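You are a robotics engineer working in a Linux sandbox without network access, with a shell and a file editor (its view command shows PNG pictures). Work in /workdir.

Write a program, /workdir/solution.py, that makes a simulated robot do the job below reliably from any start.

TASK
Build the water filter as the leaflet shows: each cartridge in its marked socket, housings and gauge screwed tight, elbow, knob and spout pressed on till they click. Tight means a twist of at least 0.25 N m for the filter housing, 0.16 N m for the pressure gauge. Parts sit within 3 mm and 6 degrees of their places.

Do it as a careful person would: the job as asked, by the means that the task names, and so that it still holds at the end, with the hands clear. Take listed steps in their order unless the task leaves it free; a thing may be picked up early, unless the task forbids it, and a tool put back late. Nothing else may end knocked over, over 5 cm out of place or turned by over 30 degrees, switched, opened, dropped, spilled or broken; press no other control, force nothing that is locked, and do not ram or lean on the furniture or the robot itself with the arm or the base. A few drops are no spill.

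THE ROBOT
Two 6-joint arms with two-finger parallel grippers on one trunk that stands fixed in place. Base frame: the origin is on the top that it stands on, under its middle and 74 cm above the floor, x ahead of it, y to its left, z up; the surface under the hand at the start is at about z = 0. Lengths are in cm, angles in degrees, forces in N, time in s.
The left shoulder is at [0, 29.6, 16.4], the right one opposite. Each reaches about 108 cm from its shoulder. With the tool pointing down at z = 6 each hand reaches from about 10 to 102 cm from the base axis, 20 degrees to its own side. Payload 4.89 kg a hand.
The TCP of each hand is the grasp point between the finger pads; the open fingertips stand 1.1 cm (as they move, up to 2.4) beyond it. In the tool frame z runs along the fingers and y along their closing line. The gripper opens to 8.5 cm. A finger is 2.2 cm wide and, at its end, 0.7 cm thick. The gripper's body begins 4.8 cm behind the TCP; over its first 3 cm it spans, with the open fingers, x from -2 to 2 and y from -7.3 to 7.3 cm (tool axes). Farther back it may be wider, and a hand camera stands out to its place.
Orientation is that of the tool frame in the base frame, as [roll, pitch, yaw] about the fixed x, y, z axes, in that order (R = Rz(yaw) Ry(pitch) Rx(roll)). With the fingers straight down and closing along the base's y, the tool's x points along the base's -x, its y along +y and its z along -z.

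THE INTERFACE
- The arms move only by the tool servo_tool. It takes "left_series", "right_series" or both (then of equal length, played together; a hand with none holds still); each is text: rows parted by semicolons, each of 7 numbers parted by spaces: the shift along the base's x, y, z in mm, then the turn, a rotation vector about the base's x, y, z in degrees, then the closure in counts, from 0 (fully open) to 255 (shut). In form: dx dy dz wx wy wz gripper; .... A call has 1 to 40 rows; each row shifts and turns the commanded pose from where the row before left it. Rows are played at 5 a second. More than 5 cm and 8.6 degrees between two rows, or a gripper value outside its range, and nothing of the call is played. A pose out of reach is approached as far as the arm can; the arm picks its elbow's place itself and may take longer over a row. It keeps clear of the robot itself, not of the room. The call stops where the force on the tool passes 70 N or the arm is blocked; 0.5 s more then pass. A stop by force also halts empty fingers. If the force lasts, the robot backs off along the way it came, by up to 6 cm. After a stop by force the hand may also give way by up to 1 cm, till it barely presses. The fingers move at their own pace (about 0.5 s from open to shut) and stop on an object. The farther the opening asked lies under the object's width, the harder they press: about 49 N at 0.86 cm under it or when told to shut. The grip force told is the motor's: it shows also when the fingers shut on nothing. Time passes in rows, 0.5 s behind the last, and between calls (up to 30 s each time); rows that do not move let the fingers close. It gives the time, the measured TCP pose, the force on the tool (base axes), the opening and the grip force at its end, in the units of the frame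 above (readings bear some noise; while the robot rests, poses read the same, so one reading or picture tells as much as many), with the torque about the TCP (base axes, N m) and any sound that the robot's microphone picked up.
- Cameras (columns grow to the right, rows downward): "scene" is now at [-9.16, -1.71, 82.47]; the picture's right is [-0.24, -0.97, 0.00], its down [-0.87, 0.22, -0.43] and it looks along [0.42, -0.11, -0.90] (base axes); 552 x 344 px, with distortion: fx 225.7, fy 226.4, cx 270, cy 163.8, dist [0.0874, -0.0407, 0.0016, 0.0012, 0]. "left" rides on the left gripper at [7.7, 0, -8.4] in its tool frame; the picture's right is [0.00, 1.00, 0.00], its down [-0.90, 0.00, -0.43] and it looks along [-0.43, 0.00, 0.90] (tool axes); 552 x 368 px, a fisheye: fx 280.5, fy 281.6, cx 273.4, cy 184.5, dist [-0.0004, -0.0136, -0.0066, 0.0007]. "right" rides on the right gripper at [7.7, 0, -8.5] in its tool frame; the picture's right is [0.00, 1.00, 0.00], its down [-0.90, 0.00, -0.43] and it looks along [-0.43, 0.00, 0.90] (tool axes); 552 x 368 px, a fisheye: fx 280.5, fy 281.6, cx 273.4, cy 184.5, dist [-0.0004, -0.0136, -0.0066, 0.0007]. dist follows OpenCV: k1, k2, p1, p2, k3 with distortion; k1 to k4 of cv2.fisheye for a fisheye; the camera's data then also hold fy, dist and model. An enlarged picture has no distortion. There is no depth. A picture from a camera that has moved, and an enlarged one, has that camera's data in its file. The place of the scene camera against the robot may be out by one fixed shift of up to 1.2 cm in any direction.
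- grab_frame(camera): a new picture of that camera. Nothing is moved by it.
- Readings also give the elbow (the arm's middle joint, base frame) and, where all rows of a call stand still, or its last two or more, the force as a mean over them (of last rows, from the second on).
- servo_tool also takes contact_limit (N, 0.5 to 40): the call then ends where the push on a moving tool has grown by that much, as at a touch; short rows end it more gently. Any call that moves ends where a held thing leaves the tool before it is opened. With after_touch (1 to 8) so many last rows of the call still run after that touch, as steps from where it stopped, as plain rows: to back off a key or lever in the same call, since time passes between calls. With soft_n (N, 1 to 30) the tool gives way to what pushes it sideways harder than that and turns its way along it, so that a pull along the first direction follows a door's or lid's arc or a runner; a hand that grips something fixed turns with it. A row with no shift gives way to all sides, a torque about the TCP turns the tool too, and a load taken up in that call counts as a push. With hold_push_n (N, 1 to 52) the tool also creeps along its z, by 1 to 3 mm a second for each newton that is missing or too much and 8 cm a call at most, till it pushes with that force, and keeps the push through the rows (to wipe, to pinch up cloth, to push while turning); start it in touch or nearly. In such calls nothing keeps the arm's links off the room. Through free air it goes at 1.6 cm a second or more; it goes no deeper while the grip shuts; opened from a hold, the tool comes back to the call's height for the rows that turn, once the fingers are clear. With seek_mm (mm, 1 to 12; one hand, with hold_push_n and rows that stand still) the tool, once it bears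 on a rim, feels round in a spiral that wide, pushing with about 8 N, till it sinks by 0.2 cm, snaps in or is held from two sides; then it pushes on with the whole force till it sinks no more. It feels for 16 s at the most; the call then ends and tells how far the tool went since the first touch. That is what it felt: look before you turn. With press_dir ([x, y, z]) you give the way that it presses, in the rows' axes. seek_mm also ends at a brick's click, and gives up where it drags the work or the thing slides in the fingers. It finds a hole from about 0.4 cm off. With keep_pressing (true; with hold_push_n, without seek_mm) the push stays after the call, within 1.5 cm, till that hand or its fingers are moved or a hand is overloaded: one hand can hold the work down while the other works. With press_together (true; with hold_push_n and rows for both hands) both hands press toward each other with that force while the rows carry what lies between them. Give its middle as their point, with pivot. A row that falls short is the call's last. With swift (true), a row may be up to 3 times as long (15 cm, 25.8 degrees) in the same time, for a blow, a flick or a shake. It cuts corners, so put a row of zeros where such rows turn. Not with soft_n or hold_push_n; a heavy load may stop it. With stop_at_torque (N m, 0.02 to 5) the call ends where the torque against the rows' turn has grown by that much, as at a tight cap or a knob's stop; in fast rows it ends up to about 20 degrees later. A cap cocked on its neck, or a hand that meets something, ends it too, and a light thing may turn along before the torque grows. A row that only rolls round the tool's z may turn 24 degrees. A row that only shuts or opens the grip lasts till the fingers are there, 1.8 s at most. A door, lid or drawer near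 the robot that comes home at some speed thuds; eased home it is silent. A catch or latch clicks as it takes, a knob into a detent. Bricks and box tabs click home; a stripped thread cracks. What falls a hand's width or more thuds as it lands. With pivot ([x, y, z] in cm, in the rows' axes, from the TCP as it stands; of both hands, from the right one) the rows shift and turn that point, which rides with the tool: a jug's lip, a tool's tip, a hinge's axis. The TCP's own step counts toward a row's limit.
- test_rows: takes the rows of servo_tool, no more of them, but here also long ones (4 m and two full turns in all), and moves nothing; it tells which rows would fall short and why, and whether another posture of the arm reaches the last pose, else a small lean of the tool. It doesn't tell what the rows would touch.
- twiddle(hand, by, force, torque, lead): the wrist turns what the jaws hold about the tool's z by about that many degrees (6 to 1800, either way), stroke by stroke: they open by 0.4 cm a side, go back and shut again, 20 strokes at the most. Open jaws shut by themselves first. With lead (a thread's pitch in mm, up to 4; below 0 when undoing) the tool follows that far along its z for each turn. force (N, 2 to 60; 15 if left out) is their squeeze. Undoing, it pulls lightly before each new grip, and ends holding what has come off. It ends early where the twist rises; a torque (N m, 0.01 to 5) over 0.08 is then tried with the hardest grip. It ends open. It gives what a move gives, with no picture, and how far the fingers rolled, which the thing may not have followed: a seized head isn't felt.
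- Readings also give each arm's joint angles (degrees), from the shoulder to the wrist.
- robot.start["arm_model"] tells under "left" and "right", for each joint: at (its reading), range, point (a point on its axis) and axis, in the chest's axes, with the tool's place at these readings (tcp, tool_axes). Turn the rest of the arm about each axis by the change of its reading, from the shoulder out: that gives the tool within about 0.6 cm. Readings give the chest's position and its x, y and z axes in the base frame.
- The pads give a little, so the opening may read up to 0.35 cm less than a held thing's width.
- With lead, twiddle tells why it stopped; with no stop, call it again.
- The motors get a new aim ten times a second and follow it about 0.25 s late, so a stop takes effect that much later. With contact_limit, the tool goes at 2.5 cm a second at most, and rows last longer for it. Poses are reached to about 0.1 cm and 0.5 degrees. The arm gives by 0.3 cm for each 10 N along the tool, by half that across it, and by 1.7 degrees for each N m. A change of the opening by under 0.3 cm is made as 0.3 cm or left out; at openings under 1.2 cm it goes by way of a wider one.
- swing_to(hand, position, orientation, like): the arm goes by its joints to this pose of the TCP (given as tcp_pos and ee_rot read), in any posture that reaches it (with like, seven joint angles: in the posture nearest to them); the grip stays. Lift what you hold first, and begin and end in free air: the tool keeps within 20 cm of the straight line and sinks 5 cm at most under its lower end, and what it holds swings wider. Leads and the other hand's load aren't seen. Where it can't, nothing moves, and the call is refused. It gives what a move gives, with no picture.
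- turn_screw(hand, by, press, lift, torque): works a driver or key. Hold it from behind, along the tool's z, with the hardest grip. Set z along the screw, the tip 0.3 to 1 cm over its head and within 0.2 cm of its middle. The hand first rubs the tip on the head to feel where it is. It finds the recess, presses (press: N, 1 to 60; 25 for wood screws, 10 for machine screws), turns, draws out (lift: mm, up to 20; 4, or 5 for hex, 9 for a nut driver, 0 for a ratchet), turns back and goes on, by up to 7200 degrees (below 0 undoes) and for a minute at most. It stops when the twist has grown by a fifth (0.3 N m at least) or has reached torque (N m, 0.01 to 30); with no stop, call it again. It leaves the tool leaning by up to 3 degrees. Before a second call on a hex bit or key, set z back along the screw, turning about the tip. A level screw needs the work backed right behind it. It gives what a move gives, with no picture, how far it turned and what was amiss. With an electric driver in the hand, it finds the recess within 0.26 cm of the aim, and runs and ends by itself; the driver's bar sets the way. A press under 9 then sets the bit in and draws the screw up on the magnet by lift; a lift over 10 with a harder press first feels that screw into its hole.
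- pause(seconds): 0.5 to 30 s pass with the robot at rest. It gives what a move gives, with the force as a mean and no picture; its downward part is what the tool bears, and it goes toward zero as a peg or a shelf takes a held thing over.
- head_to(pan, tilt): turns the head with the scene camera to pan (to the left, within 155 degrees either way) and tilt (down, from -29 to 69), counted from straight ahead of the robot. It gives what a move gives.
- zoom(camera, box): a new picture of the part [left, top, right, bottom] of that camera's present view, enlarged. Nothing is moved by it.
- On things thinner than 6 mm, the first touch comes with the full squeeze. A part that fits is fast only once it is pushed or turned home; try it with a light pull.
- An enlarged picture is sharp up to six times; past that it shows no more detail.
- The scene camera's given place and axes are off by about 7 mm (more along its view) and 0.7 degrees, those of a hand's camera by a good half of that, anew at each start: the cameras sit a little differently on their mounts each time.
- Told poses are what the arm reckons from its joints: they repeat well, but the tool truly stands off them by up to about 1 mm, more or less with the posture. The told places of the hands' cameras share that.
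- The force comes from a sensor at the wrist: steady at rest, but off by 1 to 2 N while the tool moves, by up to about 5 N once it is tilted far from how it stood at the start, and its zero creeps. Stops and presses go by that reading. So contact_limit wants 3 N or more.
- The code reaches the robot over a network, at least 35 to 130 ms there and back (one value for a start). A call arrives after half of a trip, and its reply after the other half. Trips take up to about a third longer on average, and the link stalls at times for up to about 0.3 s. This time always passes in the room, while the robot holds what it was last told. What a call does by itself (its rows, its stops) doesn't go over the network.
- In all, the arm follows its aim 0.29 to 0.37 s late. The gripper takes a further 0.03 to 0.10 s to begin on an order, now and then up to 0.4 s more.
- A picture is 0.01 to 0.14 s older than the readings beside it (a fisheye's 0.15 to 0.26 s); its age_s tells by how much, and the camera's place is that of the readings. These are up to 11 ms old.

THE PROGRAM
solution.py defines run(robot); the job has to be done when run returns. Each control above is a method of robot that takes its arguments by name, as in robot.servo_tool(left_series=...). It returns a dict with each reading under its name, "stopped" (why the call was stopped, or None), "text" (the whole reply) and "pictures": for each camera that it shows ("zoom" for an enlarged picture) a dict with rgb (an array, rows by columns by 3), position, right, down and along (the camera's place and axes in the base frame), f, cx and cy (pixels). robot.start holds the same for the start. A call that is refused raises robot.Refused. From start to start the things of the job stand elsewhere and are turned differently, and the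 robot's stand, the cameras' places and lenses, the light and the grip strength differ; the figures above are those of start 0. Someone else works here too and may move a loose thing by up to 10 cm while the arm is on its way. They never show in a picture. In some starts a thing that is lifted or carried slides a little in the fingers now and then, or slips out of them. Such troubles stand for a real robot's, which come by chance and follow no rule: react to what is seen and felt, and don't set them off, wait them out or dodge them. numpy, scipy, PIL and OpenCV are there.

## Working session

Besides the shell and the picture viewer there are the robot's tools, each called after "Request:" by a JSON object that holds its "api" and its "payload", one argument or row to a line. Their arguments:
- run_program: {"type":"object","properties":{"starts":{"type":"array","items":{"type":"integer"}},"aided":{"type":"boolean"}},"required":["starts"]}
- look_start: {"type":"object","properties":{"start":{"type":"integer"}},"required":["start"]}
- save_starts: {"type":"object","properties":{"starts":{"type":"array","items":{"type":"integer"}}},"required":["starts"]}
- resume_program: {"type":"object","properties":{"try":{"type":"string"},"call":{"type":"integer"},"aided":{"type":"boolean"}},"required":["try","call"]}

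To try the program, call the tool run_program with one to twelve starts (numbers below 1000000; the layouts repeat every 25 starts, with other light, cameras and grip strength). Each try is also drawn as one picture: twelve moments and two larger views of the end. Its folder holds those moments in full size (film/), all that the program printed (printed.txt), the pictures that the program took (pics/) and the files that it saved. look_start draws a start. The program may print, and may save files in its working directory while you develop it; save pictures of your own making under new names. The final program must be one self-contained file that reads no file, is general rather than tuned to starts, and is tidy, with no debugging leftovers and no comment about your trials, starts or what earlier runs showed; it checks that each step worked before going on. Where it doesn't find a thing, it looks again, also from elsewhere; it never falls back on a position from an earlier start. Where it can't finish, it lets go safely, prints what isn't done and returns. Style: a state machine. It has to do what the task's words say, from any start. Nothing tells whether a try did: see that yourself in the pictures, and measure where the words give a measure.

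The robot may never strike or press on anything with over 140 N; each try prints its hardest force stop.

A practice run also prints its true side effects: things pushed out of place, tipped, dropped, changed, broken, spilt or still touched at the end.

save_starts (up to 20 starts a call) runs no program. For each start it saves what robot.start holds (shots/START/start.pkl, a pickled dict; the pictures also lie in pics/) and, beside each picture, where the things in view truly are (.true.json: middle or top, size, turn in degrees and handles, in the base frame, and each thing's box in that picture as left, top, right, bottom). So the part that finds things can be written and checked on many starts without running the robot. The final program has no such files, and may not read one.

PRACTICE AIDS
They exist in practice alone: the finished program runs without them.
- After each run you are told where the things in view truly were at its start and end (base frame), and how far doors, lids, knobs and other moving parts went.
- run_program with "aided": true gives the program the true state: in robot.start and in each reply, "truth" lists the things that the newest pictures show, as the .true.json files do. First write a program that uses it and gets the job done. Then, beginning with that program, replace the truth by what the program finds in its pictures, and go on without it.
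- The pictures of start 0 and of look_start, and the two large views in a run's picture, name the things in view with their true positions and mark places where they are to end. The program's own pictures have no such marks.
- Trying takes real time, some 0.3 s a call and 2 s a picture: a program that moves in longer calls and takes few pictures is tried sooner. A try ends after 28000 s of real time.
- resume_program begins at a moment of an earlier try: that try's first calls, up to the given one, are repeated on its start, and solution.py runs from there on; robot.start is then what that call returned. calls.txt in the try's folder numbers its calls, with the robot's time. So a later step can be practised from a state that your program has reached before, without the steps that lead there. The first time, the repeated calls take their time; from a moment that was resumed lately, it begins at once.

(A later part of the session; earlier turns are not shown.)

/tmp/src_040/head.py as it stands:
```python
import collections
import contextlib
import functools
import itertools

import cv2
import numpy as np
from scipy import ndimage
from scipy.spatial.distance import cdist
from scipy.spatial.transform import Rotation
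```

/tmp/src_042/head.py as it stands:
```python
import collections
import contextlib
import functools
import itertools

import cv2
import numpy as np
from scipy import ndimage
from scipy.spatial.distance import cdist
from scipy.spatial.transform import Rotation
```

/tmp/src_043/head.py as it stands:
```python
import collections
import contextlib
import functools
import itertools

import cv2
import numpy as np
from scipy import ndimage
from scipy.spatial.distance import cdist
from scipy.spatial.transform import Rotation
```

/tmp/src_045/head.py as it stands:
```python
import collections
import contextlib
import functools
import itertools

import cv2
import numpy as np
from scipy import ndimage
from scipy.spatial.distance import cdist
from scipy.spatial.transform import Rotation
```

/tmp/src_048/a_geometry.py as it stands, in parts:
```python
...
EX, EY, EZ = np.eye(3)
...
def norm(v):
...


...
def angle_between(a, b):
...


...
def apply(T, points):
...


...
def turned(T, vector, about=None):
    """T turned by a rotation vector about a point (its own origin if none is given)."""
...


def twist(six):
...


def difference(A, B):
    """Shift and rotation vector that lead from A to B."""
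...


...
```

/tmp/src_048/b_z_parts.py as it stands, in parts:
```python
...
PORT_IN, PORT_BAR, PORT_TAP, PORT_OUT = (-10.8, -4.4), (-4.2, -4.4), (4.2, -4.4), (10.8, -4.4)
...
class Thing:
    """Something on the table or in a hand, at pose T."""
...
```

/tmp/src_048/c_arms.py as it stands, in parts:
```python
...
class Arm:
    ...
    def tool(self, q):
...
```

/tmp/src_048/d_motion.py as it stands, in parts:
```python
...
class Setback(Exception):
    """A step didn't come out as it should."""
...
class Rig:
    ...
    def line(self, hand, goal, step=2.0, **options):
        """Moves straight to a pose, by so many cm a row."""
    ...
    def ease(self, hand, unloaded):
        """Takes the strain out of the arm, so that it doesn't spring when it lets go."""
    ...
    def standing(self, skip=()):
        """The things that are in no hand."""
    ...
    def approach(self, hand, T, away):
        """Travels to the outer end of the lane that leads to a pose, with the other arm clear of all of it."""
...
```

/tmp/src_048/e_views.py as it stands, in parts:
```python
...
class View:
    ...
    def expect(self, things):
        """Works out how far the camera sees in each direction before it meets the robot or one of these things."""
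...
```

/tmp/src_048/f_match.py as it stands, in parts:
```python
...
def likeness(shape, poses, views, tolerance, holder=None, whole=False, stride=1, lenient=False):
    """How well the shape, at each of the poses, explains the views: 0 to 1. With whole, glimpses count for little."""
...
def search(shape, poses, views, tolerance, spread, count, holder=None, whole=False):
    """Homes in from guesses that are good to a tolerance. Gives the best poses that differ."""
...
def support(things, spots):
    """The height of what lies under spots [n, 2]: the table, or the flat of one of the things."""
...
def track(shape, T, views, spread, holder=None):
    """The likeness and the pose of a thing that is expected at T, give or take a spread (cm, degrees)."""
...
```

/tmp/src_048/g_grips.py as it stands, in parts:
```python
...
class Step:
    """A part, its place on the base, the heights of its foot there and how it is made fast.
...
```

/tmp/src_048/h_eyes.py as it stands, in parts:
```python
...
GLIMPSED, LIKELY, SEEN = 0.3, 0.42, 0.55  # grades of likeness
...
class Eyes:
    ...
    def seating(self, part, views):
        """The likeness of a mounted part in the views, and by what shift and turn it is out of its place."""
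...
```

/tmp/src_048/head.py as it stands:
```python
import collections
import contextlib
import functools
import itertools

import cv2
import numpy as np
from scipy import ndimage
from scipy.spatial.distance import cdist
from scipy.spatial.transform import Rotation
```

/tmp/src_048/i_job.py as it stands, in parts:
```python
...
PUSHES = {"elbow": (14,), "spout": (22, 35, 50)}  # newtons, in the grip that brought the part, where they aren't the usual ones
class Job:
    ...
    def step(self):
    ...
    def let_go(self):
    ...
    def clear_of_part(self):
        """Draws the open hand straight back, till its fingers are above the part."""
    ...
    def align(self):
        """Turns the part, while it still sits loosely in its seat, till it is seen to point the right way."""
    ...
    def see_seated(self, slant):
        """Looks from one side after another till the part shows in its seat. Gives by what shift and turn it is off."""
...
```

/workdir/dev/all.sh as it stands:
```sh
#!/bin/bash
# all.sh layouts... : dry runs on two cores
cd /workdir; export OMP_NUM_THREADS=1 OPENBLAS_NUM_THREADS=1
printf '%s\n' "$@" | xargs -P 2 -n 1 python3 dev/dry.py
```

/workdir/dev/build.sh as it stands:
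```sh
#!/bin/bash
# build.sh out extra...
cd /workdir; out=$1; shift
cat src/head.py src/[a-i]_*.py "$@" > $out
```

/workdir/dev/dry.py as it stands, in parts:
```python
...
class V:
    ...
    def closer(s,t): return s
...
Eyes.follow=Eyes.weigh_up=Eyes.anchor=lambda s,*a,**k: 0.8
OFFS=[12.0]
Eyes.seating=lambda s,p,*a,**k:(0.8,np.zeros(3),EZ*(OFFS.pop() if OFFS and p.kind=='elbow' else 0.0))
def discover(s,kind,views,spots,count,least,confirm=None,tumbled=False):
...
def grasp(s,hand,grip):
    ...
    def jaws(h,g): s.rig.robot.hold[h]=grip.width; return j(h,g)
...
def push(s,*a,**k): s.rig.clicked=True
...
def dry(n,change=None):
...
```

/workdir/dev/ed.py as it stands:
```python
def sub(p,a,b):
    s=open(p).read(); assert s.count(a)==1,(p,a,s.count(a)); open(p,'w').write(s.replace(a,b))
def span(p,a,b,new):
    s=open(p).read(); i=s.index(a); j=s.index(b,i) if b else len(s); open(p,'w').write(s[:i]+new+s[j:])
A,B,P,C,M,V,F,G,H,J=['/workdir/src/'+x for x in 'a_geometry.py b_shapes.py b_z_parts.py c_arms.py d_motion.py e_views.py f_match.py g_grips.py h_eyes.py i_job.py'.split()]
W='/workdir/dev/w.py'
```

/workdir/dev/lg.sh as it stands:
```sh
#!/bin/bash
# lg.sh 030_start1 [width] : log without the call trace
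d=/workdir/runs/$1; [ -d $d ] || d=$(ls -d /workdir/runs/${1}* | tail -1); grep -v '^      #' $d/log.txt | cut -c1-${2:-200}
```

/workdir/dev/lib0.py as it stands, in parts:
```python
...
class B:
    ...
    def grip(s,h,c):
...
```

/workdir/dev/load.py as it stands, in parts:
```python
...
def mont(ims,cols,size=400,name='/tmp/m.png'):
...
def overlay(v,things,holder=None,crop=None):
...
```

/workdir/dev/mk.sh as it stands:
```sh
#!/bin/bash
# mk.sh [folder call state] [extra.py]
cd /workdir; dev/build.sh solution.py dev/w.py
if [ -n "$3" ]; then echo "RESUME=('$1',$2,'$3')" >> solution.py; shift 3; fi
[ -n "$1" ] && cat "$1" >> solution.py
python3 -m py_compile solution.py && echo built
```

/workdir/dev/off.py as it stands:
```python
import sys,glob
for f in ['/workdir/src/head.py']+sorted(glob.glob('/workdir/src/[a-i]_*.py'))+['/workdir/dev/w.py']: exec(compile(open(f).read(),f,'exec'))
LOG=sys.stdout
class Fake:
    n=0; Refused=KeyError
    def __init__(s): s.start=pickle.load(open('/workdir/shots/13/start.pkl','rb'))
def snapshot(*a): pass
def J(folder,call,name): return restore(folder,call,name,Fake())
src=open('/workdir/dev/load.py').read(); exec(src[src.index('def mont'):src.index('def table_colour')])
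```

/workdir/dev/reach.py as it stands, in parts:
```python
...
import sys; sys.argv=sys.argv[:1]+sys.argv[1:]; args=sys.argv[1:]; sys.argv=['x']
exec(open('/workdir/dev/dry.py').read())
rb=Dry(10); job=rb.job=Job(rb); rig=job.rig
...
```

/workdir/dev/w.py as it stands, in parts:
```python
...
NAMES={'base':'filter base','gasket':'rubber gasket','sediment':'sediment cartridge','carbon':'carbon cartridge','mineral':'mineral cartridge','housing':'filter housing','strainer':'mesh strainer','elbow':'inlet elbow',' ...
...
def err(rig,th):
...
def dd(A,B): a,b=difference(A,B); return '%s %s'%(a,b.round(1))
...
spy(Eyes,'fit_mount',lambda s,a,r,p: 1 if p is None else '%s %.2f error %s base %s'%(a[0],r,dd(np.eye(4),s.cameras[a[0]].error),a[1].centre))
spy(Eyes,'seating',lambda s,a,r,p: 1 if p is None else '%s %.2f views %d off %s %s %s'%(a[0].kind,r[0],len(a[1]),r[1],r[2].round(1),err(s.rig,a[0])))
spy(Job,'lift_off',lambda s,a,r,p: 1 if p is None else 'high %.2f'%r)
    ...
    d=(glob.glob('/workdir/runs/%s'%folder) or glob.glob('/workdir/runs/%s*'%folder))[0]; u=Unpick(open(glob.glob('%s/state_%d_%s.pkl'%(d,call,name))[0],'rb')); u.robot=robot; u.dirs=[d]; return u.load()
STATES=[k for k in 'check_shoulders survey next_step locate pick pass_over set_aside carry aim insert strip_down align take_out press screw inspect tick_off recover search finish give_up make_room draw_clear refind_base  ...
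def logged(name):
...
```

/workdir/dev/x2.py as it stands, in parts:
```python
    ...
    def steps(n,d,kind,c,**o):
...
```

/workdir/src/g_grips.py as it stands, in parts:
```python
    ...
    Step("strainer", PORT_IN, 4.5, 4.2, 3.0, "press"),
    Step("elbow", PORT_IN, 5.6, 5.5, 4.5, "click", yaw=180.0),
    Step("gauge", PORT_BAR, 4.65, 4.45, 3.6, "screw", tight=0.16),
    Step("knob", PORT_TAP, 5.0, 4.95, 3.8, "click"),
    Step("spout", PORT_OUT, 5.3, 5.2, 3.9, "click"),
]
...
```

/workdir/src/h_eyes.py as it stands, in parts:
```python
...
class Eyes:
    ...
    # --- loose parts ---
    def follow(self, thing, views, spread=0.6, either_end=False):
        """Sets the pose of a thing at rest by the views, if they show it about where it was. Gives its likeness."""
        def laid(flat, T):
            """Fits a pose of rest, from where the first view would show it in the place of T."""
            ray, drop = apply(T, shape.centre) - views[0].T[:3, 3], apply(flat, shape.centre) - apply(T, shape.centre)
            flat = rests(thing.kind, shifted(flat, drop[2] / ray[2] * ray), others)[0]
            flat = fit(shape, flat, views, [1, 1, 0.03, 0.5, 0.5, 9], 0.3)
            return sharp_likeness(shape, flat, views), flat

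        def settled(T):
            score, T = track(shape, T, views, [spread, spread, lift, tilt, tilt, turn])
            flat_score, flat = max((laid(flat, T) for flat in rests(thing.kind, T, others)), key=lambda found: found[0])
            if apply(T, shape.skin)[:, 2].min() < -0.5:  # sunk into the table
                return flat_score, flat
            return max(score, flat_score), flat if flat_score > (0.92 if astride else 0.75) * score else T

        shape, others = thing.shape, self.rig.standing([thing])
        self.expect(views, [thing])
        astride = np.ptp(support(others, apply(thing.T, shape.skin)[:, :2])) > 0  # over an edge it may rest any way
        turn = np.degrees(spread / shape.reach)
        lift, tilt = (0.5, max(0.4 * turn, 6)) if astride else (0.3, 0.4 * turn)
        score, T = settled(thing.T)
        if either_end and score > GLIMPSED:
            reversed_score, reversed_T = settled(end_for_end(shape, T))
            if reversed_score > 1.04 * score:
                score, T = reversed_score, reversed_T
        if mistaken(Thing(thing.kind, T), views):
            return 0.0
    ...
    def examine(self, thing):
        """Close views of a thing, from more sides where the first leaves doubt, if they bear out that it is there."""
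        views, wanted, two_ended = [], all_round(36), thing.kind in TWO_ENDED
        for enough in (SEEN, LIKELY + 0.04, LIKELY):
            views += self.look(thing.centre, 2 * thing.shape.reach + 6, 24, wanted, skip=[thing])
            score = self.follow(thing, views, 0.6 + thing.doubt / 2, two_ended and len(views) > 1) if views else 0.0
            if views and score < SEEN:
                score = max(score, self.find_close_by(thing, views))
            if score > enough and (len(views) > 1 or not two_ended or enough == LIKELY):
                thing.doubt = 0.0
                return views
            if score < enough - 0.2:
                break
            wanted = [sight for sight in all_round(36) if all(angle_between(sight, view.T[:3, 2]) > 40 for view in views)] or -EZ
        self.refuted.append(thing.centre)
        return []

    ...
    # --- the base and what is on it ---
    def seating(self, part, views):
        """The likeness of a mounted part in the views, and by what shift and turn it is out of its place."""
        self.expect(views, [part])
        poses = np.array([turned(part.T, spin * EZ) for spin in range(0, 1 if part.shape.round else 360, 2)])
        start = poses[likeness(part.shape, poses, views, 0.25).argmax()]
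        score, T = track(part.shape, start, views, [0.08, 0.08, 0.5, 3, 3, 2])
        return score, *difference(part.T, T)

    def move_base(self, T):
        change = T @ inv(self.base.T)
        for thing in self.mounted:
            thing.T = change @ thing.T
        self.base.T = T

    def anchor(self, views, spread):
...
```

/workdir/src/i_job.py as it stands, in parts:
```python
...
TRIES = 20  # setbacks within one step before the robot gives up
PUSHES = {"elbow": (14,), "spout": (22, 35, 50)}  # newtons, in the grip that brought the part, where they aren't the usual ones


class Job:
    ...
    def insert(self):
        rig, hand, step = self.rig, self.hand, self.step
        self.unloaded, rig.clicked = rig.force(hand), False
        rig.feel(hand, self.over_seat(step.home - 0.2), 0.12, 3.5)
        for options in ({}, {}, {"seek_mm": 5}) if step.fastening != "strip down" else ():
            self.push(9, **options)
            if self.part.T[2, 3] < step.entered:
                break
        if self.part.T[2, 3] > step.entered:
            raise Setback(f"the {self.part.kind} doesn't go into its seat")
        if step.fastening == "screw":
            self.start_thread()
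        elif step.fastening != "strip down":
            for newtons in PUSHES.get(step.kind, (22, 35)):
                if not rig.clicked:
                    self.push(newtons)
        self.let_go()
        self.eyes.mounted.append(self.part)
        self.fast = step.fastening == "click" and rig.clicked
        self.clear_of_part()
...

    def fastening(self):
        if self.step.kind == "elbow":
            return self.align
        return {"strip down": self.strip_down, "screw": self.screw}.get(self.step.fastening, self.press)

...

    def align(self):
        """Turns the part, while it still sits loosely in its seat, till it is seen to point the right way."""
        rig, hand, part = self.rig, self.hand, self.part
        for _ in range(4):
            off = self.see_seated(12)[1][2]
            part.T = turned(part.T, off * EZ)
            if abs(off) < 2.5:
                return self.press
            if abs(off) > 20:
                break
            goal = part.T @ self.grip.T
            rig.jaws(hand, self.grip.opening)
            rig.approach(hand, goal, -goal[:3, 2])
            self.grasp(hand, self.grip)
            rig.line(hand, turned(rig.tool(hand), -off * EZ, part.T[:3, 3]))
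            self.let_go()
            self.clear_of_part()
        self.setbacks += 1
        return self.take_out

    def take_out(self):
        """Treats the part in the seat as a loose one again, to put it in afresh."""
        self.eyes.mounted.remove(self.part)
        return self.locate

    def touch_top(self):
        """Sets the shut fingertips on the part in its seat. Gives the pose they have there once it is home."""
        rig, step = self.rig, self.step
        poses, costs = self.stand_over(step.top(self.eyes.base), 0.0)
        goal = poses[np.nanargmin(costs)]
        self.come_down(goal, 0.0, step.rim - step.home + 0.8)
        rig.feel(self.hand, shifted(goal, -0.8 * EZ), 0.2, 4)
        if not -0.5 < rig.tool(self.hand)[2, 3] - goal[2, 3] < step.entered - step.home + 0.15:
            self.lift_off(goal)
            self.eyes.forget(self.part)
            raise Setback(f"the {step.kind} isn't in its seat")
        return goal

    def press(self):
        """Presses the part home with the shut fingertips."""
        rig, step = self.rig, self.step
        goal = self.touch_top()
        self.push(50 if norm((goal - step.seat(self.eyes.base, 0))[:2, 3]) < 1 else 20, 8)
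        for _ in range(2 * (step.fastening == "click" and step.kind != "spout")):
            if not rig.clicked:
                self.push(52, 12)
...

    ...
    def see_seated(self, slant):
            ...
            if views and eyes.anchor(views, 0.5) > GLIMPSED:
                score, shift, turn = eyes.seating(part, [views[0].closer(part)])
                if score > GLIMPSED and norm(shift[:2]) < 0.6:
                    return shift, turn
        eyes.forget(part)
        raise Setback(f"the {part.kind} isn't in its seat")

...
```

View /tmp/m.png

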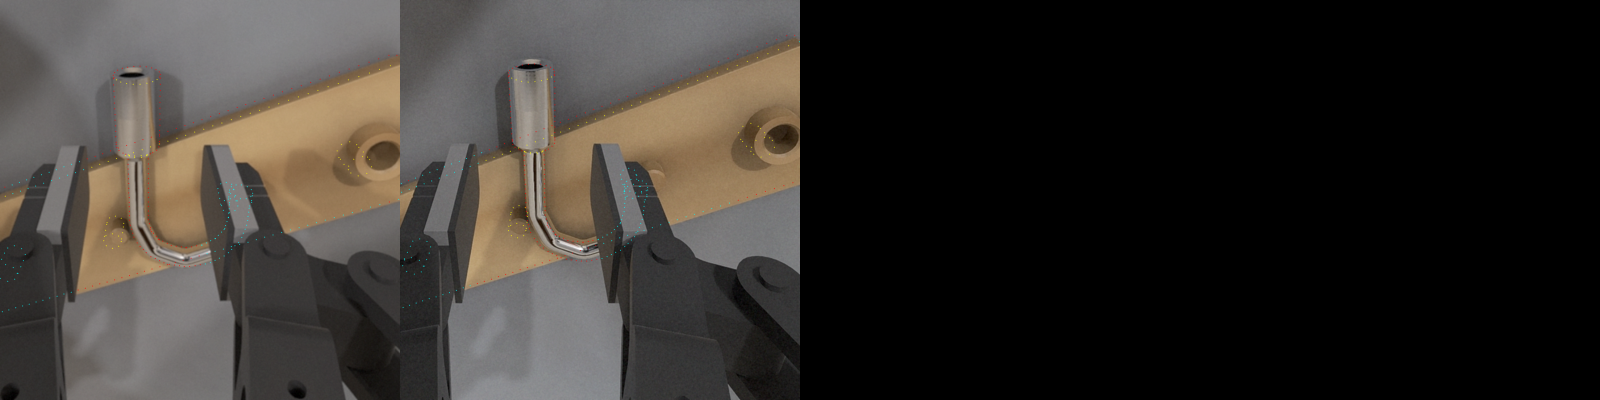

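```bash
cd /workdir; export OMP_NUM_THREADS=1; dev/lg.sh 048_start201 190 | sed -n '/^AIM.*elbow/,/TICK_OFF.*elbow/p' | grep -v -E 'NEXT_STEP' | cut -c1-150 | head -70
```

```text
AIM #751 t1628 cpu303 elbow
    anchor #752 0.62 moved [-0.03 -0.08 -0.  ] [ 0.  -0.   0.9] nudges ['[-0.   -0.1   0.01]'] 
    weigh_up #753 0.73 views 1 in-hand change [-0.32 -0.02 -0.11] [ 1.7 -7.   0.6] foot [24.06 13.67 12.53] 
    anchor #759 0.55 moved [-0.34  0.07 -0.  ] [0.  0.  0.3] nudges ['[-0.07 -0.07  0.01]'] 
    weigh_up #760 0.69 views 1 in-hand change [-0.05 -0.02 -0.03] [-0.7 -0.1 -0. ] foot [24.4  13.34  6.6 ] 
    anchor #762 0.51 moved [0.1  0.03 0.  ] [-0.   0.  -0.8] nudges ['[-0.02 -0.   -0.02]'] 
    weigh_up #763 0.66 views 1 in-hand change [ 0.02 -0.06  0.02] [0.7 0.2 0.1] foot [24.19 13.32  6.57] 
INSERT #764 t1653 cpu305 elbow
    push #766 9 N foot 5.50 (entered 5.50 home 4.50) click False
    push #767 14 N foot 5.42 (entered 5.50 home 4.50) click False
ALIGN #771 t1664 cpu305 elbow
    anchor #774 0.73 moved [-0.05  0.04 -0.  ] [ 0.  -0.  -0.2] nudges ['[ 0.   -0.    0.03]'] 
    seating #775 elbow 0.35 views 1 off [-0.11  0.11  0.25] [  2.7  -2.2 146.9] 
TAKE_OUT #775 t1666 cpu306 elbow
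LOCATE #775 t1666 cpu306 elbow
    follow #778 elbow 0.34 views 1 at [24.78 12.97  5.98] moved [0. 0. 0.] [0. 0. 0.] 
    find elbow ['0.53 [23.4 12.5  5.1]', '0.50 [24.6 12.3  5.3]', '0.48 [24.9 12.6  6.8]'] 1s
    follow #778 elbow 0.53 views 1 at [23.39 12.5   5.09] moved [ 0.01 -0.01  0.01] [ 0.5  0.5 -0.1] 
    follow #778 elbow 0.48 views 1 at [24.64 12.25  5.31] moved [ 0.02 -0.02  0.06] [ 0.1 -0.   0.7] 
  !! Setback("the elbow isn't where it was") [('locate', 2107)]
RECOVER #778 t1681 cpu307 elbow
    find base ['0.36 [35.5 16.2  2.7]', '0.36 [35.6 16.2  2.7]', '0.35 [43.  14.9  2.7]'] 0s
INSPECT #780 t1684 cpu308 elbow
    lift_off #784 high 1.03
ALIGN #784 t1698 cpu308 elbow
    anchor #788 0.72 moved [-0.09 -0.12  0.  ] [0.  0.  0.4] nudges ['[-0.    0.01 -0.02]'] 
    seating #789 elbow 0.28 views 1 off [-0.11  0.    0.17] [ 5.7  0.7 99.5] 
    anchor #792 0.78 moved [ 0.29 -0.17 -0.  ] [0. 0. 0.] nudges ['[-0.02  0.   -0.01]'] 
    seating #793 elbow 0.22 views 1 off [ 0.12  0.01 -0.83] [ -2.9  -7.9 128.1] 
    anchor #795 0.67 moved [-0.14  0.17  0.  ] [ 0.   0.  -0.2] nudges ['[-0.03 -0.16 -0.02]'] 
    seating #796 elbow 0.22 views 1 off [-0.   -0.06 -0.94] [  -4.7   -0.1 -156. ] 
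    anchor #798 0.57 moved [-0.14  0.15  0.  ] [-0.  0.  0.] nudges ['[-0.   -0.   -0.04]'] 
    seating #799 elbow 0.36 views 1 off [-0.07 -0.   -0.45] [ 0.9  4.5 86.1] 
TAKE_OUT #799 t1720 cpu311 elbow
LOCATE #799 t1720 cpu311 elbow
    follow #802 elbow 0.45 views 1 at [24.05 12.58  4.5 ] moved [ 0.31 -0.31 -1.48] [  0.2  -0.  -12.1] 
    find elbow ['0.53 [23.7 12.3  4.7]', '0.45 [23.3 12.5  5. ]', '0.42 [23.6 12.5  4. ]'] 0s
    follow #802 elbow 0.59 views 1 at [23.94 12.02  5.13] moved [ 0.33 -0.28  0.35] [-6.  -1.1 -3.1] 
PICK #802 t1734 cpu311 elbow
    pick #802 left ends lean 32 on False
    follow #806 elbow 0.28 views 1 at [23.94 12.02  5.13] moved [0. 0. 0.] [0. 0. 0.] 
  !! Setback("the elbow isn't where it was") [('pick', 2123)]
RECOVER #806 t1742 cpu312 elbow
    find base ['0.36 [36.6 16.   2.7]', '0.36 [43.8 14.8  2.7]', '0.35 [35.5 16.1  2.7]'] 0s
INSPECT #811 t1748 cpu313 elbow
    lift_off #815 high 0.96
ALIGN #815 t1756 cpu313 elbow
    anchor #818 0.72 moved [ 0.04 -0.07  0.  ] [ 0. -0. -0.] nudges ['[ 0.  0. -0.]'] 
    seating #819 elbow 0.37 views 1 off [ 0.05  0.22 -0.76] [ 3.5 -9.  89.9] 
TAKE_OUT #819 t1759 cpu314 elbow
LOCATE #819 t1759 cpu314 elbow
    follow #821 elbow 0.31 views 1 at [24.08 12.69  5.98] moved [0. 0. 0.] [0. 0. 0.] 
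    find elbow ['0.35 [24.6 13.2  5.6]', '0.33 [22.  11.7  4.1]', '0.33 [26.4 14.8  4.4]'] 0s
    follow #821 elbow 0.37 views 1 at [24.64 13.2   5.55] moved [0. 0. 0.] [0. 0. 0.] 
    follow #821 elbow 0.30 views 1 at [22.   11.66  4.12] moved [0. 0. 0.] [0. 0. 0.] 
  !! Setback("the elbow isn't where it was") [('locate', 2107)]
RECOVER #821 t1762 cpu314 elbow
    find base ['0.36 [36.7 15.9  2.7]', '0.34 [43.6 14.8  2.7]', '0.34 [35.6 16.1  2.7]'] 0s
TAKE_OUT #823 t1766 cpu315 elbow
LOCATE #823 t1766 cpu315 elbow
    follow #825 elbow 0.49 views 1 at [24.82 12.02  5.75] moved [ 0.88 -0.49 -0.1 ] [  8.8   2.4 -12.1] 
    find elbow ['0.50 [24.9 12.   5.9]', '0.47 [23.6 12.4  6.3]', '0.44 [23.8 12.6  4. ]'] 0s
    follow #825 elbow 0.50 views 1 at [24.94 11.93  5.98] moved [ 0.04 -0.03  0.09] [ 0.3  0.2 -0.3] 
    follow #825 elbow 0.61 views 1 at [23.55 12.59  6.32] moved [-0.11  0.63  0.03] [15.7  2.8 -6.9] 
PICK #825 t1769 cpu316 elbow
    pick #825 left top lean 22 on True
    follow #829 elbow 0.62 views 1 at [23.87 12.68  6.89] moved [0.55 0.56 0.73] [16.8 -6.5 -4.5] 
    follow #829 elbow 0.71 views 2 at [23.93 12.69  6.74] moved [ 0.08  0.03 -0.14] [ 0.9 -0.4  0.1] 
CARRY #835 t1788 cpu317 elbow
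AIM #837 t1796 cpu317 elbow
```

```bash
cd /workdir; export OMP_NUM_THREADS=1; cat > /tmp/t5.py <<'E'
exec(open('/workdir/dev/off.py').read())
ims=[]
job=J('048_start201',764,'insert'); v=job.recent[-1]; v.expect([]); ims.append(overlay(v,[job.part],None,1.6))
job=J('048_start201',775,'take_out'); v=job.recent[-1]; ims.append(v.rgb)
job=J('048_start201',799,'take_out'); ims+=[v.rgb for v in job.recent[1::2]]
mont(ims,3,400)
E
python3 /tmp/t5.py; grep -E '^ +#(76[4-9]|77[01]) ' runs/048_start201/log.txt | cut -c1-190;  for f in runs/04[2358]_start*; do grep -v -E '^ +#' $f/log.txt | sed -n '/^INSERT.*elbow/,/^TICK_OFF.*elbow/p' | grep -E 'push.* 9 N' | awk '{printf "%s,",$6}'; echo -n " "; done; echo; for f in runs/04[2358]_start*; do grep -v -E '^ +#' $f/log.txt | sed -n '/^INSERT.*spout/,/^TICK_OFF.*spout/p' | grep -E 'push.* 9 N' | awk '{printf "%s,",$6}'; echo -n " "; done
```

```text
      #764 r n2 [23.04, 13.69, 9.88] [177.8, -28.9, -8.3] F [-0.1, -1.1, 0.3] T [0.08, 0.1, 0.04] g 2.05 47.4 
      #765 r n16 contac=3.5 [23.04, 13.74, 9.24] [177.8, -28.9, -8.3] F [-0.4, -0.9, 1.7] T [0.07, 0.08, 0.03] g 2.05 47.2 ['stopped in row 9 (right hand): touch the tool got']
      #766 r n6 hold_p=9 [23.04, 13.8, 9.21] [178.1, -29.0, -8.4] F [-0.8, -0.5, 7.4] T [0.11, 0.07, 0.05] g 2.05 47.6 
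      #767 r n6 hold_p=14 [22.98, 13.84, 9.13] [178.2, -29.2, -8.5] F [-1.4, -0.8, 14.1] T [0.08, 0.05, 0.03] g 1.98 47.1 
      #768 r n1 [22.93, 13.79, 9.16] [178.2, -28.9, -8.5] F [0.1, -0.2, 6.0] T [0.13, 0.11, 0.03] g 1.98 46.6 
      #769 r n1 [22.86, 13.81, 9.2] [178.1, -28.9, -8.4] F [0.7, -0.5, 3.4] T [0.08, 0.12, 0.03] g 1.98 46.8 
      #770 r n1 [22.91, 13.71, 9.07] [178.1, -28.9, -8.4] F [-0.3, -0.6, 0.6] T [0.05, 0.09, 0.0] g 3.04 0.1 
      #771 r n5 [20.78, 14.19, 12.99] [178.1, -28.9, -8.4] F [0.5, -0.9, -0.1] T [0.06, 0.12, 0.02] g 3.04 0.0 
4.85, 4.68, 4.50, 4.65, 4.56, 4.60, 4.62, 4.65, 4.60, 4.51,  4.58, 5.51,5.51,4.51, 4.61, 4.65, 4.56, 4.54,   4.54, 4.49, 4.49, 4.58, 4.56, 5.04, 4.62, 4.49, 4.49, 4.72, 4.55, 5.50,5.27, 4.48, 4.51, 4.55, 4.51, 4.41, 4.59, 4.67, 4.49, 4.45, 
3.85, 4.39, 3.90, 3.84, 3.83, 5.03, 3.94, 4.02, 3.89, 4.27,  3.81, 3.97, 4.52, 3.77, 4.04, 3.85,   4.04, 3.95, 3.90, 3.96, 5.07,3.97, 3.97, 3.92, 3.85, 3.80, 4.00, 4.01, 3.93, 3.85, 5.33,5.33,4.43,3.86, 3.85, 4.31, 3.89, 4.15, 3.89, 3.95, 4.10, 
```

View /tmp/m.png

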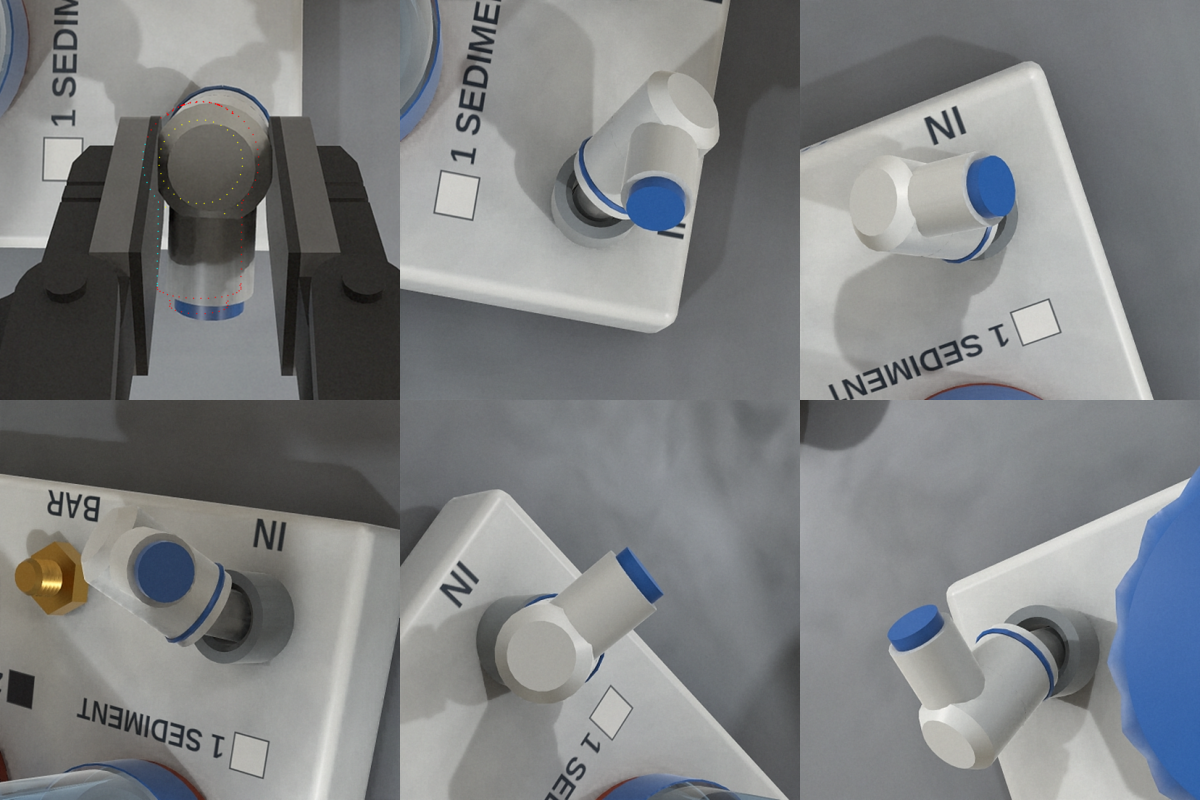

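```bash
cd /workdir; export OMP_NUM_THREADS=1; cat > /tmp/e.py <<'E'
exec(open('/workdir/dev/ed.py').read())
sub(G,'Step("elbow", PORT_IN, 5.6, 5.5,','Step("elbow", PORT_IN, 5.6, 5.1,')
sub(G,'Step("spout", PORT_OUT, 5.3, 5.2,','Step("spout", PORT_OUT, 5.3, 4.8,')
span(H,'    def seating(self, part, views):','    def move_base',
'''    def seating(self, part, views):
        """The likeness and the pose of a part in its seat. One that isn't round may point any way, or sit cocked."""
        self.expect(views, [part])
        shape = part.shape
        poses = np.array([turned(part.T, spin * EZ) for spin in range(0, 1 if shape.round else 360, 2)])
        found = [track(shape, poses[likeness(shape, poses, views, 0.25).argmax()], views, [0.08, 0.08, 0.5, 3, 3, 2])]
        if not shape.round and found[0][0] < SEEN:
            leans = [twist([0, 0, 0.8, x, y, 0]) for x in range(-30, 31, 10) for y in range(-30, 31, 10)]
            for T in search(shape, (poses[::6, None] @ leans).reshape(-1, 4, 4), views, 0.5, [0.4, 0.4, 0.4, 6, 6, 6], 3):
                score, T = track(shape, T, views, [0.3, 0.3, 0.3, 5, 5, 5])
                found += [(score, T)] * bool(score > max(LIKELY, 1.25 * found[0][0]))
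        return max(found, key=lambda option: option[0])

''')
sub(H,'''    def follow(self, thing, views''','''    def astride(self, thing):
        """Whether a thing lies over an edge, where it may rest any way."""
        return np.ptp(support(self.rig.standing([thing]), apply(thing.T, thing.shape.skin)[:, :2])) > 0

    def follow(self, thing, views''')
sub(H,'''        shape, others = thing.shape, self.rig.standing([thing])
        self.expect(views, [thing])
        astride = np.ptp(support(others, apply(thing.T, shape.skin)[:, :2])) > 0  # over an edge it may rest any way
''','''        shape, others, astride = thing.shape, self.rig.standing([thing]), self.astride(thing)
        self.expect(views, [thing])
''')
sub(H,'''(len(views) > 1 or not two_ended or enough == LIKELY)''','''(len(views) > 1 or enough == LIKELY or not (two_ended or self.astride(thing)))''')
sub(J,'''PUSHES = {"elbow": (14,), "spout": (22, 35, 50)}  # newtons, in the grip that brought the part, where they aren't the usual ones
''','')
sub(J,'''            for newtons in PUSHES.get(step.kind, (22, 35)):''','''            for newtons in (22, 35) if self.part.shape.round else (9,):  # what has to point one way stays loose for now''')
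sub(J,'''        if self.step.kind == "elbow":
            return self.align''','''        if not self.part.shape.round:
            return self.align''')
span(J,'    def align(self):','    def take_out',
'''    def align(self):
        """Turns the part, while it still sits loosely in its seat, till it is seen to point the right way."""
        for _ in range(4):
            turn = self.see_seated(12)[1]
            if norm(turn[:2]) > 10 or abs(turn[2]) > 20:
                break
            self.part.T = turned(self.step.seat(self.eyes.base, self.step.home), turn[2] * EZ)
            if abs(turn[2]) < 2.5:
                return self.press_by_stem if self.part.kind == "spout" else self.press
            self.square_up()
            self.let_go()
            self.clear_of_part()
        self.setbacks += 1
        return self.take_out

    def square_up(self):
        """Takes hold of the part in its seat again, and turns it to the right way."""
        rig, hand, part = self.rig, self.hand, self.part
        goal, seat = part.T @ self.grip.T, self.step.seat(self.eyes.base, self.step.home)
        rig.jaws(hand, self.grip.opening)
        rig.approach(hand, goal, -goal[:3, 2])
        self.grasp(hand, self.grip)
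        rig.line(hand, turned(rig.tool(hand), difference(part.T, seat)[1], seat[:3, 3]))
        part.T = seat

    def press_by_stem(self):
        """Presses home a part whose top lies off its axis, in a grip on its stem."""
        rig = self.rig
        self.square_up()
        rig.ease(self.hand, self.unloaded)
        for newtons in (22, 35, 50):
            if not rig.clicked:
                self.push(newtons)
        self.let_go()
        self.fast = rig.clicked
        self.clear_of_part()
        if not self.fast:
            raise Setback(f"the {self.part.kind} doesn't go home")
        return self.inspect

''')
sub(J,'''        self.push(50 if norm((goal - step.seat(self.eyes.base, 0))[:2, 3]) < 1 else 20, 8)
        for _ in range(2 * (step.fastening == "click" and step.kind != "spout")):''','''        self.push(50, 8)
        for _ in range(2 * (step.fastening == "click")):''')
sub(J,'''                score, shift, turn = eyes.seating(part, [views[0].closer(part)])
                if score > GLIMPSED and norm(shift[:2]) < 0.6:
                    return shift, turn
''','''                score, T = eyes.seating(part, [views[0].closer(part)])
                shift, turn = difference(part.T, T)
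                if score > (GLIMPSED if norm(turn) < 15 else LIKELY) and norm(shift[:2]) < 0.6:
                    part.T = T
                    return shift, turn
''')
sub(W,"'%s %.2f views %d off %s %s %s'%(a[0].kind,r[0],len(a[1]),r[1],r[2].round(1),err(s.rig,a[0]))","'%s %.2f views %d off %s %s'%(a[0].kind,r[0],len(a[1]),dd(a[0].T,r[1]),err(s.rig,a[0]))")
sub(W,"align take_out press","align take_out press_by_stem press")
sub('/workdir/dev/dry.py',"OFFS=[12.0]\nEyes.seating=lambda s,p,*a,**k:(0.8,np.zeros(3),EZ*(OFFS.pop() if OFFS and p.kind=='elbow' else 0.0))","OFFS={'elbow':12.0,'spout':-8.0}\nEyes.seating=lambda s,p,*a,**k:(0.8,turned(p.T,EZ*OFFS.pop(p.kind,0.0)))")
E
python3 /tmp/e.py; cat > /tmp/t6.py <<'E'
exec(open('/workdir/dev/off.py').read())
ims=[]
for call in (775,799,819):
    job=J('048_start201',call,'take_out'); part=job.part
    for v in job.recent[1::2]:
        part.T=job.step.seat(job.eyes.base,job.step.home); t=time.time()
        s,T=job.eyes.seating(part,[v]); ims.append(overlay(v,[Thing('elbow',T)]))
mont(ims,3,400)
job=J('048_start207',993,'failed'); v2=job.recent[-1]; v1=job.side_views[0]; print('angle',angle_between(v1.T[:3,2],v2.T[:3,2]))
E
python3 /tmp/t6.py
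```

```text
    seating #0 elbow 0.68 views 1 off [ 0.05 -0.13  0.88] [30.  29.4 -8.9] 
    seating #0 elbow 0.72 views 1 off [ 0.06 -0.34  0.94] [30.4 28.2 -9.8] 
    seating #0 elbow 0.56 views 1 off [-0.06 -0.35  0.84] [29.6 27.5 -9. ] 
    seating #0 elbow 0.73 views 1 off [ 0.19 -0.6   0.64] [ 27.1  26.1 -10.1] 
    seating #0 elbow 0.72 views 1 off [ 0.11 -0.14  0.85] [30.1 28.1 -9.6] 
    seating #0 elbow 0.60 views 1 off [-0.04 -0.12  0.86] [33.3 20.9 -4.6] 
angle 27.152733204615394
```

View /tmp/m.png

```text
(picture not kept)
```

```bash
cd /workdir; grep -c press_by_stem src/i_job.py; cat > /tmp/yaw.py <<'E'

def before(job):
    job.steps[:]=job.steps[:1]; Job.finish=lambda s:None
def tell(s,name):
    r=s.rig.robot._r.grab_frame(camera=s.hand)
    c=[t for t in r.get('truth') or [] if t['name'] in (NAMES[s.step.kind],'filter base')]
    print(name,[(t['yaw'],t['tilt'],t['centre'][2]) for t in c])
def after(name):
    f=getattr(Job,name)
    def g(s,*a,**k):
        r=f(s,*a,**k); tell(s,name+str([x for x in a if np.isscalar(x)])); return r
    g.__name__=name; setattr(Job,name,g)
for k in ('push','let_go','see_seated','grasp','square_up'): after(k)
E
dev/mk.sh 048_start206 1045 insert /tmp/yaw.py
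```

```text
2
built
```

Request:
{"api": "resume_program", "payload": {
  "try": "048_start206",
  "call": 1045,
  "aided": true
}}

```text
start 206: the program ran to its end; ended at 2183 s after 56 calls; force stops 0; side effects: none; picture: runs/049_start206/film.png
truly, at the start (base frame, cm): filter base middle [34.8, 3.1, 2.7], turned -134.0 degrees; rubber gasket middle [25.3, 41.6, 1.8], turned -95.0 degrees; sediment cartridge middle [36.4, 47.6, 5.0], turned 115.0 degrees; rubber gasket middle [24.6, 33.1, 1.8], turned -95.0 degrees; carbon cartridge middle [38.2, 36.3, 5.0], turned 140.0 degrees; rubber gasket middle [23.8, 24.6, 1.8], turned -95.0 degrees; mineral cartridge middle [57.3, 44.7, 5.0], turned 115.0 degrees; mesh strainer middle [14.7, -17.1, 1.3], turned -85.0 degrees; filter housing middle [46.4, -21.3, 2.9], turned -91.0 degrees; filter housing middle [36.2, -47.2, 2.9], turned -161.0 degrees; filter housing middle [44.5, -31.9, 2.9], turned 178.0 degrees; inlet elbow middle [17.5, -32.8, 0.9], turned 140.0 degrees; pressure gauge middle [15.6, -1.8, 1.5], turned -128.0 degrees; tap knob middle [19.8, -44.3, 1.4], turned 120.0 degrees; swan-neck spout middle [31.0, -25.9, 1.2], turned -51.0 degrees; water filter leaflet middle [62.9, 6.7, 13.3], turned -87.0 degrees
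truly, at the end (base frame, cm): filter base middle [34.8, 3.0, 2.7], turned -134.0 degrees; rubber gasket middle [30.9, -4.9, 3.2], turned 119.0 degrees; sediment cartridge middle [42.7, 7.1, 8.0], turned 23.0 degrees; rubber gasket middle [36.8, 1.2, 3.2], turned 46.0 degrees; carbon cartridge middle [36.8, 1.1, 8.0], turned -178.0 degrees; rubber gasket middle [42.6, 7.1, 3.2], turned -98.0 degrees; mineral cartridge middle [31.0, -4.9, 8.0], turned 78.0 degrees; mesh strainer middle [39.1, 13.8, 4.3], turned 82.0 degrees; filter housing middle [42.6, 7.1, 8.8], turned 57.0 degrees; filter housing middle [30.9, -4.9, 8.8], turned 147.0 degrees; filter housing middle [36.8, 1.1, 8.8], turned -4.0 degrees; inlet elbow middle [39.7, 14.4, 5.9], turned -136.0 degrees; pressure gauge middle [34.5, 9.1, 5.1], turned -19.0 degrees; tap knob middle [28.7, 3.1, 5.2], turned -129.0 degrees; swan-neck spout middle [22.7, -3.1, 8.8], turned -133.0 degrees; fittings board middle [25.0, -27.0, 1.2], turned -90.0 degrees
push[9] [(-134.0, 0, 2.7), (-139.0, 1, 8.9)]
push[9] [(-134.0, 0, 2.7), (-139.0, 1, 8.8)]
let_go[] [(-134.0, 0, 2.7), (-138.0, 0, 8.9)]
see_seated[12] [(-134.0, 0, 2.7), (-138.0, 0, 8.9)]
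grasp['right'] [(-134.0, 0, 2.7), (-137.0, 1, 8.9)]
square_up[] [(-134.0, 0, 2.7), (-132.0, 1, 8.9)]
let_go[] [(-134.0, 0, 2.7), (-132.0, 0, 8.9)]
see_seated[12] [(-134.0, 0, 2.7), (-132.0, 0, 8.9)]
grasp['right'] [(-134.0, 0, 2.7), (-133.0, 0, 8.9)]
square_up[] [(-134.0, 0, 2.7), (-133.0, 0, 8.9)]
push[22] [(-134.0, 0, 2.7), (-133.0, 0, 8.8)]
let_go[] [(-134.0, 0, 2.7), (-133.0, 0, 8.8)]
end #1089 t2183 cpu4 left 0 mem 170
```

```bash
cd /workdir; dev/lg.sh 049_start206 150 | grep -E 'seating|push|lift|!!'; dev/mk.sh 048_start204 1057 insert /tmp/yaw.py
```

```text
    push #1047 9 N foot 4.32 (entered 4.80 home 3.90) click False
    push #1048 9 N foot 4.31 (entered 4.80 home 3.90) click False
    seating #1056 spout 0.65 views 1 off [ 0.06  0.   -0.13] [-0.2  0.4 -4.4] err [-0.06 -0.11 -0.13]
    seating #1070 spout 0.62 views 1 off [ 0.02  0.04 -0.05] [-0.1 -0.2  0.9] err [-0.09 -0.01 -0.13]
    push #1078 22 N foot 3.84 (entered 4.80 home 3.90) click True
    lift_off #1088 high -0.25
built
```

Request:
{"api": "resume_program", "payload": {
  "try": "048_start204",
  "call": 1057,
  "aided": true
}}

```text
start 204: the program ran to its end; ended at 2233 s after 40 calls; force stops 0; side effects: none; picture: runs/050_start204/film.png
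truly, at the start (base frame, cm): filter base middle [35.8, -6.8, 2.7], turned -90.0 degrees; rubber gasket middle [19.1, 28.0, 1.8], turned -93.0 degrees; sediment cartridge middle [51.8, 7.9, 5.0], turned -26.0 degrees; rubber gasket middle [18.6, 19.5, 1.8], turned -93.0 degrees; carbon cartridge middle [33.5, 11.9, 5.0], turned 47.0 degrees; rubber gasket middle [18.2, 11.0, 1.8], turned -93.0 degrees; mineral cartridge middle [23.1, -1.1, 5.0], turned 93.0 degrees; mesh strainer middle [17.2, -26.1, 1.3], turned -111.0 degrees; filter housing middle [50.8, -7.3, 2.9], turned 84.0 degrees; filter housing middle [37.4, -31.4, 2.9], turned -179.0 degrees; filter housing middle [45.3, -40.5, 2.9], turned -177.0 degrees; inlet elbow middle [26.9, -44.9, 1.9], turned -97.0 degrees; pressure gauge middle [19.8, -16.3, 1.5], turned 132.0 degrees; tap knob middle [30.8, -24.1, 1.4], turned 5.0 degrees; swan-neck spout middle [8.8, -21.9, 0.7], turned -65.0 degrees; water filter leaflet middle [67.8, -5.6, 13.3], turned -88.0 degrees
truly, at the end (base frame, cm): filter base middle [35.6, -6.9, 2.7], turned -89.0 degrees; rubber gasket middle [38.6, -15.3, 3.2], turned 31.0 degrees; sediment cartridge middle [38.4, 1.5, 8.0], turned -163.0 degrees; rubber gasket middle [38.5, -7.0, 3.2], turned -58.0 degrees; carbon cartridge middle [38.5, -6.8, 8.0], turned -161.0 degrees; rubber gasket middle [38.3, 1.6, 3.2], turned -148.0 degrees; mineral cartridge middle [38.5, -15.3, 8.0], turned 91.0 degrees; mesh strainer middle [31.1, 3.8, 4.3], turned -36.0 degrees; filter housing middle [38.3, 1.5, 8.8], turned 14.0 degrees; filter housing middle [38.4, -6.9, 8.8], turned -3.0 degrees; filter housing middle [38.6, -15.3, 8.8], turned 40.0 degrees; inlet elbow middle [31.1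, 4.6, 5.9], turned -91.0 degrees; pressure gauge middle [31.2, -2.8, 5.1], turned -135.0 degrees; tap knob middle [31.3, -11.2, 5.2], turned 139.0 degrees; swan-neck spout middle [31.5, -19.9, 8.8], turned -89.0 degrees; fittings board middle [25.0, -37.0, 1.2], turned -90.0 degrees
push[9] [(-89.0, 0, 2.7), (-88.0, 11, 9.9)]
push[9] [(-89.0, 0, 2.7), (-88.0, 11, 9.9)]
push[9] [(-89.0, 0, 2.7), (-89.0, 9, 9.1)]
push[9] [(-89.0, 0, 2.7), (-89.0, 9, 9.1)]
let_go[] [(-89.0, 0, 2.7), (-89.0, 0, 8.9)]
see_seated[12] [(-89.0, 0, 2.7), (-89.0, 0, 8.9)]
grasp['right'] [(-89.0, 0, 2.7), (-88.0, 0, 8.9)]
square_up[] [(-89.0, 0, 2.7), (-89.0, 0, 8.9)]
push[22] [(-89.0, 0, 2.7), (-89.0, 0, 8.8)]
let_go[] [(-89.0, 0, 2.7), (-89.0, 0, 8.8)]
end #1087 t2233 cpu3 left 0 mem 150
```

```bash
cd /workdir; (dev/all.sh $(seq 0 24) > /tmp/dry.txt 2>&1; echo done >> /tmp/dry.txt) ; cut -c1-40 /tmp/dry.txt | tr '\n' ';'
```

```text
Still running in the background as job /tmp/bash_jobs.1000/2fe39914bdf8 (pid 8313).
```

```bash
cd /workdir; cut -c1-7 /tmp/dry.txt | tr '\n' ';'; grep -i -c -E 'setback|fail' /tmp/dry.txt; rm -rf /tmp/src_051; cp -r src /tmp/src_051; dev/mk.sh
```

```text
0 OK t1;1 OK t1;2 OK t1;3 OK t1;4 OK t1;6 OK t1;5 OK t1;8 OK t1;7 OK t1;9 OK t1;10 OK t;12 OK t;11 OK t;13 OK t;15 OK t;14 OK t;16 OK t;17 OK t;19 OK t;18 OK t;20 OK t;21 OK t;22 OK t;23 OK t;24 OK t;done;0
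built
```

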